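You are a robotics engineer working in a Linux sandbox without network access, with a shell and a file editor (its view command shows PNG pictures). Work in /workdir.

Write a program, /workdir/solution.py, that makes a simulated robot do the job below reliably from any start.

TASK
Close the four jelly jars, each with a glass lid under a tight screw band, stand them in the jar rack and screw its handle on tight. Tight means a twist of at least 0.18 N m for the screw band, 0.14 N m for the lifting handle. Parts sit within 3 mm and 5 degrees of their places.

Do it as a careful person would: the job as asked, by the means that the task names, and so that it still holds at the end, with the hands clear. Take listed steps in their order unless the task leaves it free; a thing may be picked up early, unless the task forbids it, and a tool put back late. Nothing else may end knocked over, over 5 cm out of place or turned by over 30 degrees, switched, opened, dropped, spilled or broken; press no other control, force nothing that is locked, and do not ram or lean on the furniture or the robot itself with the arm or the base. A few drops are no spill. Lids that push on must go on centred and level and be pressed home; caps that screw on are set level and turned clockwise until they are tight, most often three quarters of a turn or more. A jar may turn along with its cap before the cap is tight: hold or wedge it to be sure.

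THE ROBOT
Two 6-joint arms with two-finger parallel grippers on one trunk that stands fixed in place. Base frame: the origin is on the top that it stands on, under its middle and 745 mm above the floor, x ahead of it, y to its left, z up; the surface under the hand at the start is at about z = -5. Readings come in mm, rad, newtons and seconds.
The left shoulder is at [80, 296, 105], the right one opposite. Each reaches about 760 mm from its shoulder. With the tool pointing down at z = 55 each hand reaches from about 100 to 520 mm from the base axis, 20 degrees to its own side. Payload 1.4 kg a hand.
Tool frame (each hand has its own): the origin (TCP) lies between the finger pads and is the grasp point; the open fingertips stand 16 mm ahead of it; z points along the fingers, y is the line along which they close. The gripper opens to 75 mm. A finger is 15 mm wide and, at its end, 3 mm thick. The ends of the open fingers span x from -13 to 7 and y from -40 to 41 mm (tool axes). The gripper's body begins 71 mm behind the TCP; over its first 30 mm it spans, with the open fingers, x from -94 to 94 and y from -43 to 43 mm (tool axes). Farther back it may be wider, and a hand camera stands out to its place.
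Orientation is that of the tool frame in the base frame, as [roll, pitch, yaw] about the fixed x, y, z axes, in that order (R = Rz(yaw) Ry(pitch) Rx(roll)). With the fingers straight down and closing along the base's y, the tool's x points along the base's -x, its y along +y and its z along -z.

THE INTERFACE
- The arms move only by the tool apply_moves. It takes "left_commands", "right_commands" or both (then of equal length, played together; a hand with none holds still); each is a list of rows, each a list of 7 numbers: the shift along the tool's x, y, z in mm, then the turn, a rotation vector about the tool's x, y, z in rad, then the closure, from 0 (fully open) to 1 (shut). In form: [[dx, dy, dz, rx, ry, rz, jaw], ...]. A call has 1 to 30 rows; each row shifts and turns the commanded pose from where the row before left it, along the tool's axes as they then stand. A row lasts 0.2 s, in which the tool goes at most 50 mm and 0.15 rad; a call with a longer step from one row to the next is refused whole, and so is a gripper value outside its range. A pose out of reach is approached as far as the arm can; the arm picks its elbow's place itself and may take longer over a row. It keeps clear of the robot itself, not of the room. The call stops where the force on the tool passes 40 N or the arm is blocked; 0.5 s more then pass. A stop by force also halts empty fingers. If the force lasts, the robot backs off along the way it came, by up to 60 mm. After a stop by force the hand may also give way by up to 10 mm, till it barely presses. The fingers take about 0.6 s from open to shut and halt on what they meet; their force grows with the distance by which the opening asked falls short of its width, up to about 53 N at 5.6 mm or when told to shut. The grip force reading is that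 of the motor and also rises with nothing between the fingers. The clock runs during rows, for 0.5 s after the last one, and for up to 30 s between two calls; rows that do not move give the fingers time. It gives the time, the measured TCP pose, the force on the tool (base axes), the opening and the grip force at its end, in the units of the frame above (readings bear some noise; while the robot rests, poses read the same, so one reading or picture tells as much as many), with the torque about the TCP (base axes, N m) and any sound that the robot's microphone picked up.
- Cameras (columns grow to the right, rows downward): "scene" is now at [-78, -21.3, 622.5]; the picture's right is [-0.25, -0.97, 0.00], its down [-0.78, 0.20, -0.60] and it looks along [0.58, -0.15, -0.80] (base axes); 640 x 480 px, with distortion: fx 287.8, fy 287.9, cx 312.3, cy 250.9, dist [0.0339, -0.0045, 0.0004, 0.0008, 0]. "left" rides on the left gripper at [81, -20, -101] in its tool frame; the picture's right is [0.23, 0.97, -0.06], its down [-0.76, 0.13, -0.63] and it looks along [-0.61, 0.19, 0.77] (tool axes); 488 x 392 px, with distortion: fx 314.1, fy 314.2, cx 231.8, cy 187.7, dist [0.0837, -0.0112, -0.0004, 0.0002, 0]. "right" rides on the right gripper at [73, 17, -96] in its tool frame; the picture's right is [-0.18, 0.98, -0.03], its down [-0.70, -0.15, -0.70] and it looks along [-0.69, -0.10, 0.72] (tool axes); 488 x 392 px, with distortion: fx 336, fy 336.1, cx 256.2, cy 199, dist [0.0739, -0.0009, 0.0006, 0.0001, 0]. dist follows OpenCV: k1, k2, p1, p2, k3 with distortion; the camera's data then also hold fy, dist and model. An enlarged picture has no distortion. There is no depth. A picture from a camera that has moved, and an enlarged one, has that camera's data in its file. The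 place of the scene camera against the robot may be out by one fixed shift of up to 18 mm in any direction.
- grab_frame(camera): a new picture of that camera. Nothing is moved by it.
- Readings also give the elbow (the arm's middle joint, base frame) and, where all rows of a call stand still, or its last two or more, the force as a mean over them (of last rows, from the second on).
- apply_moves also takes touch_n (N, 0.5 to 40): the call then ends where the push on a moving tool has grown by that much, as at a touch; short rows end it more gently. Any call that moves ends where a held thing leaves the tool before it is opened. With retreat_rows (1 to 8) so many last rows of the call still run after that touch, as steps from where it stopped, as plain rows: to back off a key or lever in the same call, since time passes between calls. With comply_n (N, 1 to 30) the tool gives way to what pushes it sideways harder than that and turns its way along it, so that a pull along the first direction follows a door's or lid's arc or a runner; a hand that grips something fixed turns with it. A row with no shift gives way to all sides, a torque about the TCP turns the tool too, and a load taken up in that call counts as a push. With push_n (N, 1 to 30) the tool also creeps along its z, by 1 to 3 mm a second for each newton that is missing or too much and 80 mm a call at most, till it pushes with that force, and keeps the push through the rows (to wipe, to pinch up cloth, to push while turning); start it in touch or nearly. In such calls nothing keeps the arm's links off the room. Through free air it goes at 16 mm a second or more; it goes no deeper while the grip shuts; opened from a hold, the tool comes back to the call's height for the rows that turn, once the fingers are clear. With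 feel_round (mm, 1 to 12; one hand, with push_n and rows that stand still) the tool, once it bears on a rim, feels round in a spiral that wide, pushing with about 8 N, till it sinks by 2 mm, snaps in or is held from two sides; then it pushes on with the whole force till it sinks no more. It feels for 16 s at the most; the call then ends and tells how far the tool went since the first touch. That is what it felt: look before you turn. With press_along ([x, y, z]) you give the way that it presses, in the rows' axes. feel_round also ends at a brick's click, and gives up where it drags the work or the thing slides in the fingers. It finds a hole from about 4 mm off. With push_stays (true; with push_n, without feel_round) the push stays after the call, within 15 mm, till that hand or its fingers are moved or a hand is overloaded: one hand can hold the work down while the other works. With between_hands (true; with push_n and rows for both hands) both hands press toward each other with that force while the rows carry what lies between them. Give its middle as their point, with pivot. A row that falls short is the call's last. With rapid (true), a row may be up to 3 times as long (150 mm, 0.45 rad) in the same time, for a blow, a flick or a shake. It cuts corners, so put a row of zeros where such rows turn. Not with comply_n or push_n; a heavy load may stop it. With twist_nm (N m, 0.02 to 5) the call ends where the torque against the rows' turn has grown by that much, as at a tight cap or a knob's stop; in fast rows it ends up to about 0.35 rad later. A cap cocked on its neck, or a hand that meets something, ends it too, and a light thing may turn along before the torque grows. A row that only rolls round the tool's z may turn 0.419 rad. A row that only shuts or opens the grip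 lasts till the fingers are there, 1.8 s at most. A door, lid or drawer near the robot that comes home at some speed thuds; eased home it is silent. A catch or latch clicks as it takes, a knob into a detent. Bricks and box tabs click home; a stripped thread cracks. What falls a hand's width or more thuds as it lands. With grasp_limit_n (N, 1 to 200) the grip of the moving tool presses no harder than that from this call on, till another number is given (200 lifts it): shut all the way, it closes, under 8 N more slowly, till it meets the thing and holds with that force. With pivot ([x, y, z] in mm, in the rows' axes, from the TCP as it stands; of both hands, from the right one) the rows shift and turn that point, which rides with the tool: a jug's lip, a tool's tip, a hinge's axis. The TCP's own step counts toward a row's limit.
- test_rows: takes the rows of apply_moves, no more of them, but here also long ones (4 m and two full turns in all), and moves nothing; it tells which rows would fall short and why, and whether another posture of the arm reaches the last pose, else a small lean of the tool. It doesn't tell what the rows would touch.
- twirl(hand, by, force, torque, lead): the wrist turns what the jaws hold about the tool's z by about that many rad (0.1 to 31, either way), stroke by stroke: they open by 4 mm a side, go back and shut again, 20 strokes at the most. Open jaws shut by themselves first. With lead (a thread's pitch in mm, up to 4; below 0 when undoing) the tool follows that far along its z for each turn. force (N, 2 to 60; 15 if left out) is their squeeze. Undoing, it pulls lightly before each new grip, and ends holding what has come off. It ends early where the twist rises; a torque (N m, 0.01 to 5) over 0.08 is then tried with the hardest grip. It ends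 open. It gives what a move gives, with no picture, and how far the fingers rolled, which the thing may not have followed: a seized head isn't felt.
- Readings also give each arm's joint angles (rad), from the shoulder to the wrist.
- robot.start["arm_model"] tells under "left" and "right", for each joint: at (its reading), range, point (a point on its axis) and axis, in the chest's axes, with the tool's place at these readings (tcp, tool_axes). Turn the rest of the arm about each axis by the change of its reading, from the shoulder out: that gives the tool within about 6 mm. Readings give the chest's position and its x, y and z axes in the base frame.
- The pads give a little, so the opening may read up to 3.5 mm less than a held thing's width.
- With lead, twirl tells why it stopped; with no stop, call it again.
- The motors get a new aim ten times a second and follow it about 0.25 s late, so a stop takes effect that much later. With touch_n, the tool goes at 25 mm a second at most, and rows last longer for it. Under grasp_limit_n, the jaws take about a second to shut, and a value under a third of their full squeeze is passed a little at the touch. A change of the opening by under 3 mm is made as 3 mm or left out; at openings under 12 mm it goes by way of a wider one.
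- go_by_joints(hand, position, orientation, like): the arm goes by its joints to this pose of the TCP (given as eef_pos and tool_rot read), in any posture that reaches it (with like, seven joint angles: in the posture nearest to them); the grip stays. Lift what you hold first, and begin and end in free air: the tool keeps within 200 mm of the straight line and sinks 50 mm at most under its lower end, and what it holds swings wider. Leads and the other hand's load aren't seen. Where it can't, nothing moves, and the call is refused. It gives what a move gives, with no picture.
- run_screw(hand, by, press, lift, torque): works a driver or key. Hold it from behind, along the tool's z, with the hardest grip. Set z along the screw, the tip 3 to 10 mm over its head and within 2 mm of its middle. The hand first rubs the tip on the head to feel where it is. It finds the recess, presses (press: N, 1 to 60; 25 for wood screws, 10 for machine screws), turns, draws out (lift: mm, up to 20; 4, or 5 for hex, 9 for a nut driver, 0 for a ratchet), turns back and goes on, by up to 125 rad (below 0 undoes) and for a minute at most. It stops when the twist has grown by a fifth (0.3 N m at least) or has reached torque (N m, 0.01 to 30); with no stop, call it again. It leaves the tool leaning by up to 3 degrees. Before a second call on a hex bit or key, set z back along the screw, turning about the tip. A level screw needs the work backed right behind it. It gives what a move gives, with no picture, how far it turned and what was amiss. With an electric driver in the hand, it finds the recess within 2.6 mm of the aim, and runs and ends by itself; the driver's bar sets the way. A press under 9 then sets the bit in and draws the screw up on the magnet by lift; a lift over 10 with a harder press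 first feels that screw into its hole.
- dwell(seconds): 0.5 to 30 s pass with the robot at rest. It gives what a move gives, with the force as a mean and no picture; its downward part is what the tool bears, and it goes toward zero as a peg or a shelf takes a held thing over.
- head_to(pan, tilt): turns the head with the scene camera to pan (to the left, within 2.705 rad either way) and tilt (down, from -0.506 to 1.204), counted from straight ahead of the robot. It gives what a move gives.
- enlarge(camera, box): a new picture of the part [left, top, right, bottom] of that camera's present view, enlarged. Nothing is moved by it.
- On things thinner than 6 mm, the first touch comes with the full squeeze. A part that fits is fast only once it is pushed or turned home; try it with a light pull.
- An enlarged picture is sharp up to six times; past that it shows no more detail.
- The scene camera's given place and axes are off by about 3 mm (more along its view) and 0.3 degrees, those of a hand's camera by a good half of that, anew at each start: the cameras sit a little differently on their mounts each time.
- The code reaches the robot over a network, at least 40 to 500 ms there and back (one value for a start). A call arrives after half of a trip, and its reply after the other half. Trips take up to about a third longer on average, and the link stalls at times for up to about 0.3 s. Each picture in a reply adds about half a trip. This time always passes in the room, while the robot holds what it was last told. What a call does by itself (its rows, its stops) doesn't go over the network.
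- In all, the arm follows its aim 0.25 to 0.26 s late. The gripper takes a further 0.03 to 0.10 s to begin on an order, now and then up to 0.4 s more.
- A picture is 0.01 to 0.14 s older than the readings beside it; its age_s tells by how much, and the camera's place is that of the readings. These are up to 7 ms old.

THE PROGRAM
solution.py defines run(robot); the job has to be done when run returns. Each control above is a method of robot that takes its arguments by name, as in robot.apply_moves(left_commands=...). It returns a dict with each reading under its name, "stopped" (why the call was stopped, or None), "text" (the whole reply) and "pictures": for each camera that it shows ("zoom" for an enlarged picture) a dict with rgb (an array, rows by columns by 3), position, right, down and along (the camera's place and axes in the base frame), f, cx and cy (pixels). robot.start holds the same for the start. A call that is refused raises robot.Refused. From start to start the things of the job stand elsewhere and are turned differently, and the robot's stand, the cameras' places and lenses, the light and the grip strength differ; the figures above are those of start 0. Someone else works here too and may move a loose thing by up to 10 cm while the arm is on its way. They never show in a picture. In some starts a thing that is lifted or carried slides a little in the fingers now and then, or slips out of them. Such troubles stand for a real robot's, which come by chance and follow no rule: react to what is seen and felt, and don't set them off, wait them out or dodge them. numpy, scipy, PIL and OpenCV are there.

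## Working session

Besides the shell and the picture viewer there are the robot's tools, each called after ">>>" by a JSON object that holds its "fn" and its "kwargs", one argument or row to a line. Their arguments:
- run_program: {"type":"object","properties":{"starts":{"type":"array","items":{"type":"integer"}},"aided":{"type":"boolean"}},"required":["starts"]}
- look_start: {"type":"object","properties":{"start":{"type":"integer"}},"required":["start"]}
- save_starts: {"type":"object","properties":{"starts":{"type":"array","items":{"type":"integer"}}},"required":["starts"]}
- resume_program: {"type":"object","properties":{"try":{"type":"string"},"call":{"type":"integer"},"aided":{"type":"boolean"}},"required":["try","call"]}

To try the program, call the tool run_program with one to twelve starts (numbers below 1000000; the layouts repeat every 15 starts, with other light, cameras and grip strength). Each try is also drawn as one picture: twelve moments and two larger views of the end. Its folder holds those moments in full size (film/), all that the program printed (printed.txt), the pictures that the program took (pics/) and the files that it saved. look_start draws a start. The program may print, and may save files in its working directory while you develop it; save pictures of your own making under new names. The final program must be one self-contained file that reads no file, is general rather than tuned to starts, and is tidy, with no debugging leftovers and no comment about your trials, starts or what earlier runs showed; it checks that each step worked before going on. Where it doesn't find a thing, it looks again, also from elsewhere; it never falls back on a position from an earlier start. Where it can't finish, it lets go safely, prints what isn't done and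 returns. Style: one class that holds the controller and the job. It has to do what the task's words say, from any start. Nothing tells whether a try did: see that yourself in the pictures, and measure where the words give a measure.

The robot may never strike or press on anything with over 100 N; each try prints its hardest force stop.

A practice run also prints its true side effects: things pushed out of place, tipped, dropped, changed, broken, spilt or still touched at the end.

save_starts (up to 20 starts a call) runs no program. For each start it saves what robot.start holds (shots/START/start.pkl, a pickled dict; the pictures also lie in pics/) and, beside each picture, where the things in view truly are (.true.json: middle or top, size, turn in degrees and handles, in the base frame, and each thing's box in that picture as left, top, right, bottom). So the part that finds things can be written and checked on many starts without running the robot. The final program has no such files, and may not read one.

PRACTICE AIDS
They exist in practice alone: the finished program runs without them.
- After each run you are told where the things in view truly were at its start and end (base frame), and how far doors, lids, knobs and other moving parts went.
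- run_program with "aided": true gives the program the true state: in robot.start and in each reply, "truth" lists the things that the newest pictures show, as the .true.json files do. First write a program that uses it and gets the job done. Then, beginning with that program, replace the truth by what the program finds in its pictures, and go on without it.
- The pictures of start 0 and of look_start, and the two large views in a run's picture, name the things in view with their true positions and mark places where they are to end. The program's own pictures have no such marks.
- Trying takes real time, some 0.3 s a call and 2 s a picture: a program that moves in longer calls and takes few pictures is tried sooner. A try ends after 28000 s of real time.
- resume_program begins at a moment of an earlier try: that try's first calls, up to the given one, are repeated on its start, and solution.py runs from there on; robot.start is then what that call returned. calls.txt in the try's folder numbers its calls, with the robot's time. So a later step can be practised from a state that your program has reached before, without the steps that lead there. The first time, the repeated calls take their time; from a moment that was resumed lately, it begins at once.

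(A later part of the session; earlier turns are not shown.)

```bash
cd /workdir; cat dev/20_plan.py dev/30_cam.py
```

```text
    # ---------------------------------------------------------------- keeping clear

    @staticmethod
    def hand_spheres(arm, width):
        """Rows of x, y, z and radius that fill the hand, in the tool frame; the fingers come first."""
        finger = [(3, 2, 12, 4), (2, 4, 0, 6), (-11, 4, -2, 5), (1, 6, -15, 7), (-23, 6, -16, 7), (0, 9, -32, 9),
                  (-18, 9, -32, 9), (-36, 9, -32, 9), (-3, 11, -56, 12), (-30, 11, -56, 12), (-54, 11, -56, 12)]
        spheres = [(x, side * (width / 2 + y), z, r) for x, y, z, r in finger for side in (-1, 1)]
        spheres += [(x, y, -88, 22) for x in (-75, -44, -13) for y in (-23, 23)]
        spheres += [(-44, 0, -130, 38), (-44, 0, -167, 42)]
        camera = origin(arm.mount) + (8, 0, -11)
        return np.array(spheres + [(*camera, 20), (20, camera[Y] / 2, -115, 13), (50, camera[Y], -115, 13)])

    @staticmethod
    def thing_spheres(thing):
        """Rows of x, y, z and radius that fill a thing, in its own frame."""
        if thing.kind == "handle":
            return np.array([(0, 0, 10, 14), (0, -22, 34, 9), (0, 0, 34, 9), (0, 22, 34, 9)], float)
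        size = min(thing.height / 2, 13)
        rings = [circle(thing.radius - size + 1, z, 6) for z in {size, thing.height / 2, thing.height - size}]
        return np.insert(np.concatenate(rings), 3, size, axis=1)

    def spheres(self, arm, joints, width=None, load=None):
        """World centres and radii of spheres that fill load, hand and arm, and how many may graze the table."""
        upper, fore, wrist, tool = self.links(arm, joints)
        hand = self.hand_spheres(arm, arm.width if width is None else width)
        thing, held = load or (arm.load, arm.load_pose)
        grazing = 16
        if thing:
            carried = self.thing_spheres(thing)
            hand = np.vstack([np.column_stack([moved(held, carried[:, :3]), carried[:, 3]]), hand])
            grazing += len(carried)
        parts = [(tool, hand), (wrist, np.array([(-42, 0, 0, 38), (-25, 0, -40, 42), (0, 0, -74, 45)])),
                 (fore, np.array([(-60, 0, z, 42) for z in (40, 95, 145, 195)])),
                 (upper, np.array([(0, 0, 205, 42), (0, 0, 264, 52)]))]
        centres = np.concatenate([moved(frame, rows[:, :3]) for frame, rows in parts], -2)
        return centres, np.concatenate([rows[:, 3] for _, rows in parts]), grazing

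    def fixtures(self):
        """Upright cylinders, as rows of x, y, radius and top, round the head's pole and the arms' feet."""
        middle = (self.base(self.arms[0]) + self.base(self.arms[1]))[:2] / 2 - (60, 0)
        rows = [(*(middle - (22, 0)), 34, 250), (*middle, 58, 48)]
        for arm in self.arms:
            x, y, _ = self.base(arm)
            rows += [(x + 5, y, 55, 160)] + [(x + dx, y + dy, 26, 22) for dx in (-24, 9) for dy in (-88, -52, 52, 88)]
        return rows

    def obstacles(self, ignore=()):
        """Upright cylinders, as rows of x, y, radius and top, round everything on the table."""
        rows = self.fixtures()
        for thing in self.known():
            if not any(thing is other for other in ignore):
                x, y, z = self.middle(thing)
                standing = abs(thing.pose[Z, Z]) > 0.9
                radius = thing.radius if standing else np.hypot(thing.radius, thing.height / 2)
                rows.append((x, y, radius, z + thing.height / 2 if standing else 2 * z))
        x, y, _ = origin(self.rack)
        rows += [(x, y, PLATE_RADIUS, PLATE_TOP + RING_HEIGHT), (x, y, 7, POST_TOP)]
        return np.vstack([rows, self.clutter])

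    def clearance(self, arm, joints, ignore=(), width=None, load=None, others_joints=PARKED, grazing=True):
        """Least distance from load, hand and arm to anything else, for each row of joint angles."""
        centres, radii, low = self.spheres(arm, joints, width, load)
        cylinders = self.obstacles(ignore)
        aside = np.hypot(centres[..., None, X] - cylinders[:, 0], centres[..., None, Y] - cylinders[:, 1])
        aside, above = aside - cylinders[:, 2], centres[..., None, Z] - cylinders[:, 3]
        gaps = np.where((aside > 0) & (above > 0), np.hypot(aside, above), np.maximum(aside, above))
        unseen = max((thing.height + 5 for thing in self.missing() if not (arm.load or thing.searches)), default=0)
        gaps = np.minimum(gaps.min(-1), centres[..., Z] - unseen + 25 * grazing * (np.arange(len(radii)) < low))
        other_centres, other_radii, _ = self.spheres(self.other(arm), others_joints)
        distances, nearest = cKDTree(other_centres).query(centres, k=6)
        return (np.minimum(gaps, (distances - other_radii[nearest]).min(-1)) - radii).min(-1)

    def strain(self, arm, poses, costs=0.0, **scene):
        """Add to the costs of candidates how awkward each is; its poses lie along the last axis of the stack.
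        Those that are impossible, or among many far from the best, get inf."""
        joints = self.solve(arm, poses).reshape(-1, poses.shape[-3], 6)
        wrist = ((joints[..., 4] - np.pi / 2) ** 2 + 0.25 * joints[..., 5] ** 2).mean(-1)
        room = self.joint_room(arm, joints).min(-1)
        cramped = (np.maximum(0.14 - room, 0) / 0.05) ** 2 + np.maximum(0.045 - room, 0) / 0.003
        for refused in arm.refused:
            cramped += np.maximum(200 - norm((joints - refused) * LEVERS, axis=-1).min(-1), 0) / 6
        least = np.broadcast_to(costs, poses.shape[:-3]).ravel() + wrist + cramped
        order = np.argsort(least)[:np.isfinite(least).sum()]
        totals = np.full(len(least), np.inf)
        for batch in np.split(order, range(400, len(order), 400)):
            if not len(batch) or least[batch[0]] > totals.min():
                break
            gap = self.clearance(arm, joints[batch], **scene).min(-1)
            totals[batch] = least[batch] + np.where(gap > 1, (np.maximum(22 - gap, 0) / 6) ** 2, np.inf)
        return totals.reshape(poses.shape[:-3])

    def waypoints(self, arm, joints):
        """Joint angles of poses above and behind a pose, to pass through on the way to or from it."""
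        pose = self.links(arm, joints)[-1]
        plane = shift_to(origin(pose)) @ turn(Z, arm.side * joints[0])
        up, back, pitch = np.array(list(itertools.product((0, 30, 60, 100, 150, 220), (0, 60, 150),
                                                          (0, 0.2, 0.4, 0.7)))).T
        poses = plane @ shift(-back, 0, up) @ turn(Y, -pitch) @ inv(plane) @ pose
        found = self.solve(arm, np.concatenate([poses[1:], pose @ shift(z=[-40, -80])]))
        return np.vstack([joints, found[np.isfinite(found[:, 0])]])

    def travel(self, arm, goal, margin=25.0):
        """Go to joint angles or a pose by a short way that keeps clear of everything."""
        goal = self.angles(arm, goal) if goal.ndim == 2 else goal
        if self.joint_room(arm, goal) < 0:
            raise RuntimeError(f"a pose is out of the {arm.name} arm's reach")
        self.accept_pose(arm)
        start = self.joints(arm)
        scene = dict(others_joints=self.joints(self.other(arm)), grazing=False)
        ends = np.array([start, goal])
        end_gaps, end_points = self.clearance(arm, ends, **scene), origin(self.links(arm, ends)[-1])

        def crowding(first, last):
            path = np.linspace(first, last, int(norm((last - first) * LEVERS) / 20) + 2)
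            gaps = self.clearance(arm, path, **scene)
            from_ends = norm(origin(self.links(arm, path)[-1])[:, None] - end_points, axis=-1)
            escape = np.minimum(0.4 * from_ends, np.maximum(-end_gaps, 0))
            wanted = np.minimum(margin, (end_gaps + escape + 0.2 * from_ends).min(-1))
            if (gaps < np.minimum(wanted - 3, wanted / 2)).any():
                return np.inf
            return 4 * np.maximum(wanted - gaps, 0).max() ** 2

        def tipping(joints):
            if not arm.load:
                return np.zeros(len(joints))
            return 3000 * (1 - (self.links(arm, joints)[-1] @ arm.load_pose)[:, Z, Z]) * (arm.load.kind == "jar")

        outs, ins = self.waypoints(arm, start), self.waypoints(arm, goal)
        lengths = ((norm((outs - start) * LEVERS, axis=1) + tipping(outs))[:, None]
                   + norm((outs[:, None] - ins) * LEVERS, axis=2) * 0.9
                   + norm((ins - goal) * LEVERS, axis=1) + tipping(ins))
        out_costs, in_costs, best, corners = {}, {}, np.inf, None
        for i, j in zip(*np.unravel_index(np.argsort(lengths, axis=None), lengths.shape)):
            if lengths[i, j] >= best:
                break
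            if i not in out_costs:
                out_costs[i] = crowding(start, outs[i])
            if j not in in_costs:
                in_costs[j] = crowding(ins[j], goal)
            cost = lengths[i, j] + out_costs[i] + in_costs[j]
            if cost < best and (cost := cost + crowding(outs[i], ins[j])) < best:
                best, corners = cost, [start] + [outs[i]] * int(i > 0) + [ins[j]] * int(j > 0) + [goal]
        if corners is None:
            raise RuntimeError(f"there is no free way for the {arm.name} arm")
        self.follow(arm, [np.linspace(a, b, 41) for a, b in zip(corners, corners[1:])], 0.7 if arm.load else 0.88)

    # ---------------------------------------------------------------- cameras

    @staticmethod
    def lens(picture):
        """A picture with its camera's data; the camera's pose is as the robot gives it."""
        axes = Rotation.from_matrix(np.transpose([picture["right"], picture["down"], picture["along"]]))
        given = pose_of(axes, picture["position"])
        return SimpleNamespace(
            rgb=picture["rgb"], size=np.array(picture["rgb"].shape[1::-1]), given=given, pose=given,
            focal=np.array([picture["f"], picture.get("fy", picture["f"])]),
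            centre=np.array([picture["cx"], picture["cy"]]),
            distortion=np.array(picture.get("dist", np.zeros(5)), float))

    @staticmethod
    def project(view, points):
        local = (points - origin(view.pose)) @ view.pose[:3, :3]
        x, y = np.moveaxis(local[..., :2] / np.maximum(local[..., 2:], 1), -1, 0)
        k1, k2, p1, p2, _ = view.distortion
        r2 = np.minimum(x * x + y * y, 2.5)
        scale = 1 + k1 * r2 + k2 * r2 * r2 + np.clip(2 * (p1 * y + p2 * x), -0.1, 0.1)
        return view.centre + view.focal * np.stack([x * scale + p2 * r2, y * scale + p1 * r2], -1)

    @staticmethod
    def unproject(view, pixels, height):
        """Where the rays through pixels meet the level plane at that height."""
        flat = ((np.asarray(pixels, float) - view.centre) / view.focal).reshape(-1, 1, 2)
        flat = cv2.undistortPoints(flat, np.eye(3), view.distortion)[:, 0]
        rays = np.insert(flat, 2, 1, axis=1) @ view.pose[:3, :3].T
        return origin(view.pose) + rays * (height - view.pose[Z, 3]) / np.minimum(rays[:, 2:], -1e-3)

    @staticmethod
    def sample(image, pixels):
        pixels = np.clip(pixels, -9, 9999).astype(np.float32)
        return cv2.remap(image, pixels, None, cv2.INTER_LINEAR, borderMode=cv2.BORDER_REPLICATE)

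    def place_camera(self, view, arm):
        """Set a view's true world pose from the one given for it, and note what the robot hides in it."""
        if arm:
            view.pose = self.tool(arm, view.given @ inv(arm.given_mount)) @ arm.mount
        else:
            view.pose = shift(z=self.scene_lift) @ view.given
        view.arm = arm
        view.visible = self.unhidden(view)
        return view

    def look(self, arm=None, point=None, radius=None):
        """A picture from a hand's camera or else the head's, enlarged to a ball round a point if one is given."""
        name = arm.name if arm else "scene"
        whole = self.lenses[name]
        if arm:
            whole.given = self.read_pose(name) @ arm.given_mount
        if point is not None:
            pixels = self.project(self.place_camera(whole, arm), point + radius * BALL)
            half = np.clip((np.ptp(pixels, axis=0) / whole.size).max(), 1 / 6, 1) * whole.size / 2
            middle = np.clip((pixels.min(0) + pixels.max(0)) / 2, half, whole.size - half)
            if half[0] < 0.46 * whole.size[0]:
                box = [int(value) for value in (*(middle - half), *(middle + half))]
                return self.place_camera(self.lens(self.robot.enlarge(camera=name, box=box)["pictures"]["zoom"]), arm)
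        view = self.lens(self.robot.grab_frame(camera=name)["pictures"][name])
        whole.given = view.given
        return self.place_camera(view, arm)

    def turn_head(self, pan):
        self.reading = self.robot.head_to(pan=float(pan), tilt=0.95)
        return self.look()

    @staticmethod
    def log_colours(view, blur=0.7):
        return np.log(cv2.GaussianBlur(view.rgb.astype(np.float32), (0, 0), blur) + 8)

    # ---------------------------------------------------------------- the rack as a calibration target

    def plate_holes(self, view, centre):
        """Places of round dark spots, on the level plane through a point near the rack."""
        steps = np.arange(-170, 170, 0.5)
        plane = np.dstack([*np.meshgrid(steps, steps), np.zeros((len(steps),) * 2)]) + centre
        image = np.log(self.sample(view.rgb.mean(2, dtype=np.float32), self.project(view, plane)) + 8)
        ticks = np.arange(-11, 12) * 0.5
        hole = np.clip(np.hypot(*np.meshgrid(ticks, ticks)) - 2.5, 0, 1).astype(np.float32)
        match = np.pad(cv2.matchTemplate(image, hole, cv2.TM_CCOEFF_NORMED), 11)
        depth = np.pad(cv2.matchTemplate(image, hole, cv2.TM_CCOEFF), 11) / (hole.var() * hole.size)
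        i, j = np.nonzero((match == cv2.dilate(match, np.ones((11, 11)))) & (match > 0.72) & (depth > 0.2))
        fine = [self.peak_offset(match[i, j - 1], match[i, j], match[i, j + 1]),
                self.peak_offset(match[i - 1, j], match[i, j], match[i + 1, j])]
        return plane[i, j, :2] + 0.5 * np.transpose(fine)

    @staticmethod
    def peak_offset(before, peak, after):
        return 0.5 * (before - after) / np.minimum(before + after - 2 * peak, -1e-6)

    @staticmethod
    def lattice(spots):
        """The largest set of spots on one square grid, and their whole-number places on it."""
        tree = cKDTree(spots)
        pairs = tree.query_pairs(1.2 * HOLE_PITCH, output_type="ndarray")
        best = (spots[:0], spots[:0])
        if len(pairs) < 12:
            return best
        sides = spots[pairs[:, 0]] - spots[pairs[:, 1]]
        angle = np.angle(np.exp(4j * np.arctan2(sides[:, Y], sides[:, X])).sum()) / 4
        padded = np.insert(spots, 2, 1, axis=1)
        for seed in np.argsort(-tree.query_ball_point(spots, 2.3 * HOLE_PITCH, return_length=True))[:4]:
            grid = (spots - spots[seed]) @ turn(Z, angle)[:2, :2] / np.median(norm(sides, axis=1))
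            for reach in (2.3, 3.5, 5, 7, 10, 15, 15):
                good = (np.abs(grid - grid.round()).max(1) < (0.25 if reach < 10 else 0.12))
                good &= norm(grid, axis=1) < reach
                if good.sum() < 5:
                    break
                warp = cv2.findHomography(spots[good], grid[good].round())[0] if good.sum() > 14 else None
                if warp is None:
                    grid = padded @ np.linalg.lstsq(padded[good], grid[good].round(), rcond=None)[0]
                else:
                    grid = cv2.perspectiveTransform(spots[None], warp)[0]
            if good.sum() > len(best[0]):
                best = (spots[good], grid[good].round())
        return best

    def see_rack(self, view, guess, close=False):
        """World pose of the middle of the rack's plate, turned as near the guess as may be, or None.
        If the guess is likely to be close, a few holes that agree with it will do."""
        spots, grid = self.lattice(self.plate_holes(view, origin(guess)))
        warp = cv2.findHomography(grid, spots)[0] if len(spots) >= (12 if close else 25) else None
        if warp is None:
            return None
        greenness = self.log_colours(view) @ np.float32([-0.6, 1, -0.4])
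        middles = np.array(list(itertools.product(range(-8, 9), repeat=2)))
        rims = []
        for radius in (PLATE_RADIUS - 4, PLATE_RADIUS + 5):
            rim = cv2.perspectiveTransform(circle(radius / HOLE_PITCH, count=60)[:, :2] + middles[:, None], warp)
            rims.append(self.sample(greenness, self.project(view, np.insert(rim, 2, guess[Z, 3], axis=2))))
        squares = ((grid - middles[:, None]) ** 2).sum(-1)
        scores = np.clip((rims[1] - rims[0]) / 0.1, 0, 1).sum(1) - 3 * ((squares > 53) | (squares < 1)).sum(1)
        expected = moved(inv(guess), np.insert(spots, 2, guess[Z, 3], axis=1))
        agreement = np.abs(np.sqrt(squares) * HOLE_PITCH - norm(expected, axis=1)).max(1) < 0.45 * HOLE_PITCH
        scores += 12 * (close & agreement)
        second, first = np.argsort(scores)[-2:]
        if scores[first] < max(8, scores[second] + 3):
            return None
        holes = np.insert((grid - middles[first]) * HOLE_PITCH, 2, 0, axis=1)
        rays = moved(inv(view.pose), np.insert(spots, 2, guess[Z, 3], axis=1))
        rays = rays[:, :2] / rays[:, 2:]
        _, rotation, position = cv2.solvePnP(holes, rays, np.eye(3), None, flags=cv2.SOLVEPNP_IPPE)
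        for _ in range(2):
            misses = norm(cv2.projectPoints(holes, rotation, position, np.eye(3), None)[0][:, 0] - rays, axis=1)
            good = misses <= 2.5 * np.median(misses)
            rotation, position = cv2.solvePnPRefineLM(holes[good], rays[good], np.eye(3), None, rotation, position)
        poses = view.pose @ pose_of(Rotation.from_rotvec(rotation.ravel()), position.ravel()) @ turn(Z, round_angles(4))
        pose = poses[np.argmax(poses[:, :3, X] @ guess[:3, X])]
        return pose if pose[Z, Z] > 0.95 else None

    def viewpoints(self, arm, point, distances, gap):
        """Joint angles from which a hand's camera sees a point ahead of its fingers, and how good each is."""
        count = 30000
        slope, spin = self.random.uniform(0, 1.05, count), self.random.uniform(-np.pi, np.pi, (2, count))
        distance, gaze_angle = self.random.uniform(*distances, count), self.random.uniform(22, 36, count) * DEG
        gaze = shift_to(point) @ turn(Z, spin[0]) @ turn(Y, slope) @ DOWN @ turn(Z, spin[1]) @ shift(z=-distance)
        poses = gaze @ inv(shift_to(origin(arm.mount)) @ turn(Y, -gaze_angle))
        joints = self.solve(arm, poses)
        fit = (self.joint_room(arm, joints) > 0.08) & (np.abs(joints[:, 4] - np.pi / 2) < 0.55)
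        chosen = np.flatnonzero(fit & (poses[:, Z, Z] < -0.6))[:500]
        gaps = self.clearance(arm, joints[chosen], grazing=False)
        chosen = chosen[gaps > np.clip(gaps.max(initial=0) - 10, 20, gap)]
        return joints[chosen], np.cos(slope[chosen]) * distances[0] / distance[chosen]

    def calibrate(self, arm):
        """Find an arm's joint offsets, its base and its camera's mount from views of the rack."""
        tried, sightings, plausible = [], [], True
        while plausible and len(sightings) < 7 and len(tried) < 14:
            joints, merit = self.viewpoints(arm, origin(self.rack), (220, 520), 30 if sightings else 60)
            if not len(joints):
                break
            if tried:
                merit = merit * norm((joints[:, None] - tried) * (1, 1, 1, 1, 2, 1), axis=2).min(1)
            tried.append(joints[np.argmax(merit)])
            self.travel(arm, tried[-1], margin=35 if sightings else 60)
            view = self.look(arm, origin(self.rack), 125 if sightings else 175)
            seen = self.see_rack(view, self.rack)
            if seen is not None:
                self.colours(view)
                sightings.append((view.given @ inv(arm.given_mount), inv(view.pose) @ seen))
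                misses = self.fit_arm(arm, sightings)
                plausible = misses.max() < 30 and apart(self.base(arm), origin(arm.given_foot)) < 45
                if len(sightings) > 3 and misses.max() > 8:
                    del sightings[np.argmax(misses)]
                    self.fit_arm(arm, sightings)
        if not plausible:
            arm.offsets, arm.foot, arm.mount = np.zeros(6), arm.given_foot, arm.given_mount
        self.park(arm)
        arm.calibrated = not self.follow_rack() and plausible and len(sightings) > 3
        if not arm.calibrated:
            raise RuntimeError(f"the {arm.name} camera doesn't find the rack in its place")

    def fit_arm(self, arm, sightings):
        """Fit an arm's errors to sightings of the rack; returns how badly each agrees."""
        read_poses, racks = map(np.array, zip(*sightings))
        spreads = np.concatenate([np.array([0.5, 0.8, 0.8, 4, 4, 4]) * DEG, [15, 15, 12], [DEG, DEG, 0],
                                  [1.5] * 3, [0.2 * DEG] * 3])

        def misses(values):
            errors = values * spreads
            arm.offsets = errors[:6]
            arm.foot, arm.mount = arm.given_foot @ small_move(errors[6:12]), arm.given_mount @ small_move(errors[12:])
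            miss = inv(self.rack) @ self.tool(arm, read_poses) @ arm.mount @ racks
            return np.hstack([origin(miss) / 0.5, rotation_vector(miss) / (0.1 * DEG)])

        fitted = least_squares(lambda values: np.append(misses(values), values), np.zeros(len(spreads)),
                               loss="soft_l1", f_scale=3)
        return norm(misses(fitted.x), axis=1)
```

```bash
cd /workdir; cat dev/40_find.py dev/45_fit.py
```

```text
    # ---------------------------------------------------------------- finding things

    @staticmethod
    def middle(thing):
        return origin(thing.pose @ shift(z=thing.height / 2))

    @staticmethod
    def upright(thing):
        return thing.pose[Z, Z] > 0.9

    @staticmethod
    def rest(thing, pose):
        """The way of resting on the table that is most like a pose."""
        return min(RESTS[thing.kind], key=lambda rest: abs(rest[Z, Z] - pose[Z, Z]))

    @staticmethod
    def on_rack(thing):
        return thing.stage >= (THREADED if thing.kind == "handle" else RACKED)

    def known(self, kind=None):
        """The things, of one kind or all, that are neither lost nor in a hand."""
        return [thing for thing in self.things if kind in (None, thing.kind) and not thing.lost
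                and not any(thing is arm.load for arm in self.arms)]

    def missing(self):
        return [thing for thing in self.things if thing.lost]

    def blank(self, view, mask, points, margin=0.0):
        """Strike the outline of a convex body out of a mask."""
        depths = moved(inv(view.pose), points)[:, Z]
        if (depths > 10).sum() > 2:
            pixels = np.clip(self.project(view, points[depths > 10]), -9000, 9000)
            outline = cv2.convexHull(pixels.round().astype(np.int32))
            cv2.fillConvexPoly(mask, outline, 0)
            cv2.polylines(mask, [outline], True, 0, 1 + int(2 * margin * view.focal[0] / max(depths.mean(), 80)))

    def hand_outline(self, view, arm, tool):
        """A mask that is 0 where a hand at that pose is in the way."""
        mask = np.ones(view.rgb.shape[:2], np.float32)
        for side in (-1, 1):
            finger = [(x, side * (arm.width / 2 + y), z) for xs, ys, z in FINGER_SECTIONS for x in xs for y in ys]
            self.blank(view, mask, moved(tool, finger))
        self.blank(view, mask, moved(tool, list(itertools.product((-95, 10), (-62, 62), (-100, -58)))))
        return mask

    def unhidden(self, view, point=None):
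        """A mask that is 0 where the robot shows, or only those parts of it that may be in front of a point."""
        mask, eye = np.minimum(*(self.hand_outline(view, arm, self.tool(arm)) for arm in self.arms)), origin(view.pose)
        point = np.full(3, np.inf) if point is None else point
        for x, y, radius, top in self.fixtures():
            if apart((x, y), eye) - radius < apart(point, eye):
                self.blank(view, mask, rims((radius, 0), (radius, top)) + (x, y, 0))
        for arm in self.arms:
            centres, radii, _ = self.spheres(arm, self.joints(arm), load=(None, None))
            upper = np.vstack([self.base(arm) + (15, 0, 0) + 42 * BALL, centres[-1] + 46 * BALL])
            parts = [centre + 1.15 * radius * BALL for centre, radius in zip(centres, radii)
                     if radius >= 20 and norm(centre - eye) > 170]
            for part in [upper] + parts:
                if norm(part - eye, axis=1).min() < norm(point - eye):
                    self.blank(view, mask, part)
        return mask

    def colours(self, view):
        """Masks of the table and of grey, pale, gold and red things, judged against the table's green."""
        logs = self.log_colours(view)
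        name = view.arm.name if view.arm else "scene"
        if name not in self.table_colours:
            greenness = logs[..., 1] - np.maximum(logs[..., 0], logs @ np.float32([0.5, 0, 0.5]))
            self.table_colours[name] = np.median(logs[greenness > np.percentile(greenness, 80)], axis=0)
        logs = logs - self.table_colours[name]
        red, blue, light = logs[..., 0] - logs[..., 1], logs[..., 2] - logs[..., 1], logs.mean(2)
        glare = (view.rgb[..., 1] > 248) & (light < 0.25)
        tinted = (0.6 * red + 0.4 * blue > 0.085) & ~glare
        masks = {"table": ~tinted & (np.abs(red - blue) < 0.3) & (light > (-1.2 if view.arm else -0.55)),
                 "grey": tinted & (red < 0.48) & (blue > -0.08),
                 "red": red > np.clip(0.5 - 0.4 * blue, 0.5, 0.72)}
        masks["gold"] = (blue < -0.2) & (red - blue > 0.42) & ~masks["red"]
        masks["pale"] = masks["grey"] & (light > -0.5)
        return {key: mask.astype(np.float32) for key, mask in masks.items()}

    def seen_share(self, view, mask, visible, pixels):
        """For each set of pixels, the share of its visible ones that lie on the mask, and the share visible."""
        inside = ((pixels >= 0) & (pixels <= view.size - 1)).all(-1)
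        columns, rows = np.moveaxis(np.clip(pixels.round(), 0, view.size - 1).astype(int), -1, 0)
        weights = visible[rows, columns] * inside
        return (mask[rows, columns] * weights).sum(-1) / np.maximum(weights.sum(-1), 1), weights.mean(-1)

    def table_map(self, views, colour, height=0.0):
        """For each cell of the table, the share of views that show that colour at that height over it, or NaN."""
        points = CELLS[:, :, None] + (0, 0, height)
        shares, counts = np.sum([self.seen_share(view, self.colours(view)[colour], view.visible,
                                                 self.project(view, points)) for view in views], 0)
        return np.where(counts > 0, shares / np.maximum(counts, 1), np.nan)

    @staticmethod
    def disc(radius):
        ticks = np.arange(-int(radius / CELL), int(radius / CELL) + 1) * CELL
        return (np.hypot(*np.meshgrid(ticks, ticks)) <= radius).astype(np.uint8)

    def roundness(self, inside, outside, radius, gap):
        """For each cell, how well one map fills a disc round it and another a ring that gap farther out."""
        disc, ring = self.disc(radius), self.disc(radius + gap + 2 * CELL) - np.pad(self.disc(radius + gap), 2)
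        return (cv2.filter2D(np.nan_to_num(inside, nan=0.5), -1, disc / disc.sum())
                * cv2.filter2D(np.nan_to_num(outside, nan=0.5), -1, ring / ring.sum()))

    def gaze_at_rack(self, guess):
        self.turn_head(np.arctan2(guess[Y, 3], guess[X, 3] + 80) / 2)
        return self.see_rack(self.look(None, origin(guess), 150), guess)

    def find_rack(self, views, heading=0.0):
        """World pose of the rack's plate as the head's camera sees it, or None."""
        score = self.roundness(self.table_map(views, "grey"), self.table_map(views, "table"), PLATE_RADIUS - 10, 20)
        for _ in range(3):
            place = CELLS[np.unravel_index(np.argmax(score), score.shape)] + (0, 0, PLATE_TOP)
            seen = self.gaze_at_rack(shift_to(place) @ turn(Z, heading))
            if seen is not None:
                return seen
            score[apart(CELLS, place) < 100] = 0
        return None

    def follow_rack(self):
        """See whether the rack has been moved, and if so note its new place and that of all that is on it."""
        seen = self.gaze_at_rack(self.rack)
        if seen is None:
            seen = self.find_rack([self.turn_head(pan) for pan in HEAD_PANS], rotation_vector(self.rack)[Z])
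        if seen is None:
            return False
        change, rim = levelled(seen, PLATE_TOP) @ inv(self.rack), moved(self.rack, circle(PLATE_RADIUS))
        if apart(moved(change, rim), rim).max() < 5:
            return False
        self.rack = change @ self.rack
        for thing in filter(self.on_rack, self.things):
            thing.pose, thing.lost = change @ thing.pose, False
        return True

    def map_table(self, views):
        """Note where the table is seen, and fence off whatever is large and not the table."""
        table = self.table_map(views, "table")
        foreign = (table < 0.22) & (apart(CELLS, origin(self.rack)) > 135)
        large = cv2.morphologyEx(foreign.astype(np.uint8), cv2.MORPH_OPEN, self.disc(65))
        large = cv2.morphologyEx(cv2.dilate(large, self.disc(60)) & foreign, cv2.MORPH_OPEN, self.disc(40))
        large = cv2.dilate(large, self.disc(20)) & foreign
        reach = np.minimum(*(apart(CELLS, self.base(arm)) for arm in self.arms))
        self.searchable = (cv2.erode(large, self.disc(40)) == 0) & (CELLS[..., X] > -60) & (reach < 720)
        closed = cv2.morphologyEx((table >= 0.4).astype(np.uint8), cv2.MORPH_CLOSE, self.disc(70))
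        self.on_table = cv2.erode(closed & ~large, self.disc(60)) > 0
        large[(CELLS[..., X] < 150) | (reach < 260)] = 0
        edge = large > cv2.erode(large, self.disc(CELL))
        edge[::8, ::8] |= large[::8, ::8] > 0
        posts = CELLS[edge & (reach < 820)]
        posts = posts[np.unique(posts[:, :2] // 40, axis=0, return_index=True)[1], :2]
        self.clutter = np.column_stack([posts, np.tile((FENCE_MARGIN, CLUTTER_HEIGHT), (len(posts), 1))])

    def find_pan(self, views):
        """Fence off the copper pan's rim, which overhangs its foot."""
        copper = self.table_map(views, "red", PAN_HEIGHT) + self.table_map(views, "gold", PAN_HEIGHT)
        score = self.roundness(copper, 1 - copper, PAN_RADIUS, 0) * (CELLS[..., X] > 300)
        if score.max() > 0.4:
            x, y, _ = CELLS[np.unravel_index(np.argmax(score), score.shape)]
            self.clutter = np.vstack([self.clutter, (x, y, PAN_RADIUS + 1.5 * CELL, PAN_HEIGHT + 4)])

    def likely_poses(self, view, masks, visible, thing):
        """A few poses, the best first, at which a patch of the thing's colour and outline stands out."""
        colour, least = HUES[thing.kind] if thing.stage < THREADED else ("gold", 0.1)
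        image = 0.3 * masks[colour] + 0.7 * (1 - masks["table"])
        bodies = [body[::9] for body, _ in self.edges(thing)]
        solid, depths = (bodies[:1], [0.9, 0.75]) if thing.kind == "band" else (bodies, [0.85, 0.3, 0.65])
        cores = [body.mean(0) + np.resize(depths, (len(body), 1)) * (body - body.mean(0)) for body in solid]
        outward = circle(1, count=16)[:, :2]
        places = CELLS[self.searchable & (apart(CELLS, origin(self.rack)) > PLATE_RADIUS)]
        near, far = (np.multiply(*self.seen_share(view, masks[colour], visible, self.project(
            view, places[:, None] + (0, 0, thing.height / 2) + BALL * thing.radius * scale))) for scale in (0.7, 2.5))
        chosen = np.flatnonzero(near > min(least / 2, 0.2))
        chosen = chosen[np.argsort((1.5 * far - near)[chosen])[:300]]
        thirds = [(x * CELL / 3, y * CELL / 3, 0) for x in (-1, 0, 1) for y in (-1, 0, 1)]
        places = (places[chosen, None] + thirds).reshape(-1, 3)
        found = []
        may_lie = thing.pose is not None and thing.stage != LIDDED
        for rest in RESTS[thing.kind][:None if may_lie else 1] * (len(places) > 0):
            poses = shift_to(places)[:, None] @ turn(Z, round_angles(1 if abs(rest[Z, Z]) > 0.9 else 20)) @ rest
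            poses = poses.reshape(-1, 4, 4)
            pixels = self.project(view, moved(poses, np.vstack(cores)))
            within, seen = self.seen_share(view, image, visible, pixels)
            coloured, _ = self.seen_share(view, masks[colour], visible, pixels[:, :len(cores[0])])
            good = (within > 0.55) & (seen > 0.6) & (coloured > least)
            poses, within, coloured, seen = poses[good], within[good], coloured[good], seen[good]
            pixels = self.project(view, moved(poses, np.vstack(bodies)))
            margins = 7 * view.focal[0] / moved(inv(view.pose), origin(poses))[:, Z]
            pixels = np.take_along_axis(pixels, np.argmax(pixels @ outward.T, axis=1)[..., None], axis=1)
            pixels += margins[:, None, None] * outward
            around, seen_around = self.seen_share(view, image, visible, pixels)
            coloured_around, _ = self.seen_share(view, masks[colour], visible, pixels)
            scores = np.maximum(within - around, 0.3 + 0.65 * coloured - 2 * coloured_around)
            scores -= 0.3 * (2 - seen - seen_around)
            for _ in range(3):
                if scores.max(initial=0) > 0.5:
                    found.append((scores.max(), poses[np.argmax(scores)]))
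                    scores[apart(origin(poses), origin(found[-1][1])) < thing.radius] = 0
        return [pose for _, pose in sorted(found, key=lambda item: -item[0])[:4]]

    def identify(self, view, masks, visible, thing):
        """Look for a lost thing in a view.  Loose parts that a jar turns out to have shed count as lost."""
        if self.on_rack(thing) and not view.arm:
            thing.lost = self.measure(None, thing, thing.pose)[1] < GOOD_FIT
        loose = thing.kind == "jar" and thing.stage < TIGHT
        stages = [OPEN] if thing.kind == "handle" else range(thing.stage, -1, -1) if loose else [thing.stage]
        for stage in stages if thing.lost else []:
            trial = SimpleNamespace(**vars(thing))
            self.set_stage(trial, stage)
            for guess in self.likely_poses(view, masks, visible, trial):
                pose, score = self.measure(view.arm, trial, guess)
                if score > GOOD_FIT + 0.2 * (thing.kind == "lid"):
                    self.things += [self.new_thing(kind) for kind in COVERS[stage:thing.stage] if loose]
                    self.clutter = self.clutter[apart(self.clutter, origin(pose)) > 75]
                    self.set_stage(thing, stage)
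                    thing.pose, thing.lost, thing.searches = pose, False, 0
                    return

    def take_stock(self, view):
        """Note which things a fresh view shows to be gone, and find in it those that are lost.
        Returns whether all that it shows is still where it was."""
        masks, unhidden = self.colours(view), self.clear_sight(view, origin(view.pose) * (1, 1, 0))
        visible = unhidden.copy()

        def gone(points):
            bare, seen = self.seen_share(view, masks["table"], unhidden, self.project(view, points))
            steep = view.pose[Z, 3] > 0.45 * apart(points.mean(0), origin(view.pose))
            return bool(steep and seen > 0.6 and bare > 0.5)

        before = [(thing, origin(thing.pose)) for thing in self.known() if not self.on_rack(thing)]
        for thing, _ in before:
            thing.lost = gone(moved(thing.pose, self.thing_spheres(thing)[:, :3] * (1.15, 1.15, 1)))
        self.blank(view, visible, moved(self.rack, rims((PLATE_RADIUS, 0), (PLATE_RADIUS, 12))), 3)
        for thing in self.known():
            self.blank(view, visible, moved(thing.pose, self.hull(thing)), 3)
        absent = set()
        for thing in self.missing():
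            if (thing.kind, thing.stage) not in absent:
                self.identify(view, masks, visible, thing)
            if thing.lost:
                absent.add((thing.kind, thing.stage))
            else:
                self.blank(view, visible, moved(thing.pose, self.hull(thing)), 3)
        rack_stays = not any(map(gone, moved(self.rack, circle(PLATE_RADIUS - 20)).reshape(6, -1, 3)))
        return rack_stays and not any(thing.lost or apart(origin(thing.pose), place) > 20 for thing, place in before)

    def search(self):
        """Look for the lost things: with the head, then with the hands wherever the head sees no bare table."""
        views = []
        for pan in HEAD_PANS:
            if not self.missing():
                return
            for arm in self.arms:
                self.park(arm)
            views.append(self.turn_head(pan))
            self.take_stock(views[-1])
        reaches = np.array([apart(CELLS, self.base(arm)) for arm in self.arms])
        table = self.table_map(views, "table")
        doubt = self.searchable * (CELLS[..., X] > 0) * ~(table > 0.3) * np.where(self.on_table, 1.0, 0.3)
        for _ in range(20):
            for x, y, radius, _ in self.obstacles():
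                doubt[apart(CELLS, (x, y)) < radius + CELL] = 0
            room = cv2.filter2D(doubt, -1, self.disc(35) / self.disc(35).sum())
            if not self.missing() or room.max() < 0.1:
                break
            cell = np.unravel_index(np.argmax(room), room.shape)
            doubt[apart(CELLS, CELLS[cell]) < 50] = 0
            arm = self.arms[np.argmin(reaches[:, cell[0], cell[1]])]
            joints, merit = self.viewpoints(arm, CELLS[cell], (250, 480), 25)
            if len(joints):
                self.park(self.other(arm))
                self.travel(arm, joints[np.argmax(merit)])
                view = self.look(arm)
                self.take_stock(view)
                bare = (self.table_map([view], "table") > 0.3).astype(np.uint8)
                doubt[cv2.erode(bare, self.disc(CELL)) > 0] = 0
        for thing in self.missing():
            thing.searches += 1
        if self.missing():
            raise RuntimeError(f"a {self.missing()[0].kind} is nowhere to be seen")

    def search_afresh(self):
        """Search more widely, and for all loose things again in case a lost one was taken for another."""
        self.searchable = cv2.dilate(self.searchable.astype(np.uint8), self.disc(20)) > 0
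        self.things.sort(key=lambda thing: not thing.lost)
        for thing in self.things:
            thing.lost |= thing.stage == OPEN
        self.search()

    def survey(self):
        """Fold the arms out of the way, find the rack and the loose things, and map the table."""
        early_views = [self.turn_head(pan) for pan in HEAD_PANS[1:]]
        for arm in self.arms:
            start = self.joints(arm)
            raised = np.append(start[0], PARKED[1:])
            self.follow(arm, [np.linspace(start, raised, 41), np.linspace(raised, PARKED, 41)], 0.88)
        for aside in (0, 0.25, -0.25):
            views = [self.turn_head(pan + aside) for pan in HEAD_PANS]
            seen = self.find_rack(views)
            if seen is not None:
                break
        else:
            raise RuntimeError("the rack is nowhere to be seen")
        self.scene_lift = PLATE_TOP - seen[Z, 3]
        self.rack = levelled(seen, PLATE_TOP)
        for view in views + early_views:
            view.pose = shift(z=self.scene_lift) @ view.given
        self.map_table(views + early_views)
        self.find_pan(views + early_views)
        for pan in HEAD_PANS:
            if self.missing():
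                self.take_stock(self.turn_head(pan))

    # ---------------------------------------------------------------- measuring things

    @staticmethod
    def edges(thing):
        """A thing's model; that of a jar includes what is on it."""
        if thing.kind != "jar" or thing.stage == OPEN:
            return EDGES[thing.kind]
        top = "lid" if thing.stage == LIDDED else "band"
        parts = [(body + (0, 0, thing.height - SIZES[top][1]), mix) for body, mix in EDGES[top]]
        return [(np.vstack([EDGES["jar"][0][0], parts[0][0]]), None), *parts]

    def hull(self, thing):
        return np.vstack([body for body, _ in self.edges(thing)])

    def outlines(self, view, visible, edges, pose):
        """Visible points on a model's outlines: in its own frame, their outward normals, and their colour mixes."""
        points, normals, mixes = [], [], []
        for body, mix in edges:
            pixels = self.project(view, moved(pose, body))
            corners = cv2.convexHull(pixels.astype(np.float32), returnPoints=False)[:, 0]
            corners = np.append(corners, corners[0])
            sides = np.diff(pixels[corners], axis=0)
            run = np.concatenate([[0], np.cumsum(norm(sides, axis=1))])
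            stations = np.linspace(0, run[-1], STATIONS, endpoint=False)
            points.append(np.transpose([np.interp(stations, run, column) for column in body[corners].T]))
            normals.append(sides[np.searchsorted(run, stations, "right") - 1, ::-1] * (1, -1))
            mixes.append(np.tile(mix or (0, 0, 0), (len(stations), 1)))
        points, normals, mixes = np.vstack(points), np.vstack(normals), np.vstack(mixes)
        shown = self.seen_share(view, visible, visible, self.project(view, moved(pose, points))[:, None])[1] > 0
        return points[shown], normals[shown] / norm(normals[shown], axis=1, keepdims=True), mixes[shown]

    def edge_strength(self, image, pixels, across, mixes):
        """How much the colour changes at pixels (points x trials x 2), over the step across of each point."""
        change = self.sample(image, pixels - across[:, None]) - self.sample(image, pixels + across[:, None])
        light = change.mean(-1, keepdims=True)
        plain = norm(change - 0.65 * light, axis=-1)
        return np.where(mixes.any(1)[:, None], np.maximum((change * mixes[:, None]).sum(-1), 0) / 2, plain)

    def fit(self, view, edges, guess, spreads, reach, visible):
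        """Fit a model's edges to a view.  The guess may be off by reach across the view; spreads are its likely
        errors along and about its own axes.  Returns the pose and the share of the edges that were found."""
        per_mm = view.focal[0] / max(moved(inv(view.pose) @ guess, edges[0][0])[:, Z].mean(), 30)
        points, normals, mixes = self.outlines(view, visible, edges, guess)
        if len(points) < 25:
            return guess, 0.0
        trials = np.mgrid[-reach:reach + 1, -reach:reach + 1].reshape(2, -1).T
        pixels = self.project(view, moved(guess, points))
        strength = self.edge_strength(self.log_colours(view, 0.5 * per_mm), pixels[:, None] + trials * per_mm,
                                      normals * 0.7 * per_mm, mixes)
        targets = pixels + trials[np.argmax((strength / (strength + 0.08)).mean(0))] * per_mm
        image, values, sharp = self.log_colours(view, max(0.1 * per_mm, 0.7)), np.zeros(6), slice(None)

        def pose_at(values):
            return guess @ small_move(values * spreads * np.repeat([1, DEG], 3))

        def misses(values):
            return ((self.project(view, moved(pose_at(values), points)) - targets) * normals).sum(1)[sharp] / per_mm

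        for window in (2.5, 1.8, 1.2, 0.8, 0.6, 0.6):
            values = least_squares(lambda v: np.append(np.tanh(misses(v) / (0.6 * window)) * 1.5 * window + 0.1 * misses(v), v), values).x
            points, normals, mixes = self.outlines(view, visible, edges, pose_at(values))
            if len(points) < 25:
                return guess, 0.0
            offsets, rows = np.linspace(-2, 2, 41) * window, np.arange(len(points))
            pixels = self.project(view, moved(pose_at(values), points))
            strength = self.edge_strength(image, pixels[:, None] + normals[:, None] * offsets[:, None] * per_mm,
                                          normals * max(0.2 * per_mm, 1), mixes)
            peaks = (strength[:, 1:-1] >= strength[:, :-2]) & (strength[:, 1:-1] >= strength[:, 2:])
            best = 1 + np.argmax(peaks * (np.sqrt(strength) * np.exp(-0.5 * (offsets / window) ** 2))[:, 1:-1], axis=1)
            sharp = (strength[rows, best] > 0.035) & peaks[rows, best - 1]
            found = offsets[best] + 0.1 * window * self.peak_offset(*(strength[rows, best + k] for k in (-1, 0, 1)))
            targets = pixels + normals * found[:, None] * per_mm
        matched = sharp & (np.abs(found) < max(0.45, 1 / per_mm))
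        return pose_at(values), matched.sum() / max(len(matched), 0.6 * STATIONS * len(edges))

    def clear_sight(self, view, point, target=None):
        """A mask that is 0 where the robot, its load or a thing hides the surroundings of a point."""
        visible = self.unhidden(view, point) if target else view.visible.copy()
        placed = [(thing, thing.pose) for thing in self.known()
                  if apart(self.middle(thing), origin(view.pose)) < apart(point, origin(view.pose))]
        placed += [(arm.load, self.tool(arm) @ arm.load_pose) for arm in self.arms if arm.load]
        for thing, pose in placed:
            if thing is not target and pose[Z, 3] + thing.height > point[Z]:
                for body, _ in self.edges(thing):
                    self.blank(view, visible, moved(pose, body), 1.5)
        return visible

    def measure(self, arm, thing, guess, reach=12):
        """Pose of a thing that rests near the guess, from an enlarged picture, and how well its model fits."""
        middle = origin(guess @ shift(z=thing.height / 2))
        view = self.look(arm, middle, np.hypot(thing.radius, thing.height / 2) + reach)
        stand = levelled(guess @ shift_to(self.edges(thing)[0][0].mean(0)), middle[Z])
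        edges = [(moved(inv(stand) @ guess, body), mix) for body, mix in self.edges(thing)]
        visible = self.clear_sight(view, middle, thing)
        has_heading = thing.kind == "handle" or abs(guess[Z, Z]) < 0.9
        fits = [self.fit(view, edges, stand @ turn(Z, spin * DEG), (8, 8, 3, 0.4, 0.4, 10 * has_heading), reach, visible)
                for spin in ((0, -14, 14, 173, 187)[:3 if guess[Z, Z] > 0.9 else 5] if has_heading else (0,))]
        pose, score = max(fits, key=lambda fit: fit[1])
        if not (thing.kind == "handle" and self.on_rack(thing)):
            rest = self.rest(thing, guess) @ inv(guess) @ stand
            ray = origin(pose) - origin(view.pose)
            pose = shift_to(0.7 * (rest[Z, 3] + PLATE_TOP * self.on_rack(thing) - pose[Z, 3]) * ray / ray[Z]) @ pose
        pose = pose @ inv(stand) @ guess
        if thing.kind == "jar":
            mouth = self.project(view, moved(pose, rims((4, 78), (9, 78))))
            jelly, seen = self.seen_share(view, self.colours(view)["red"], visible, mouth)
            if seen > 0.5 and thing.stage > OPEN and pose[Z, Z] > 0.9 and jelly > 0.7:
                score = 0.0
        return pose, score
```

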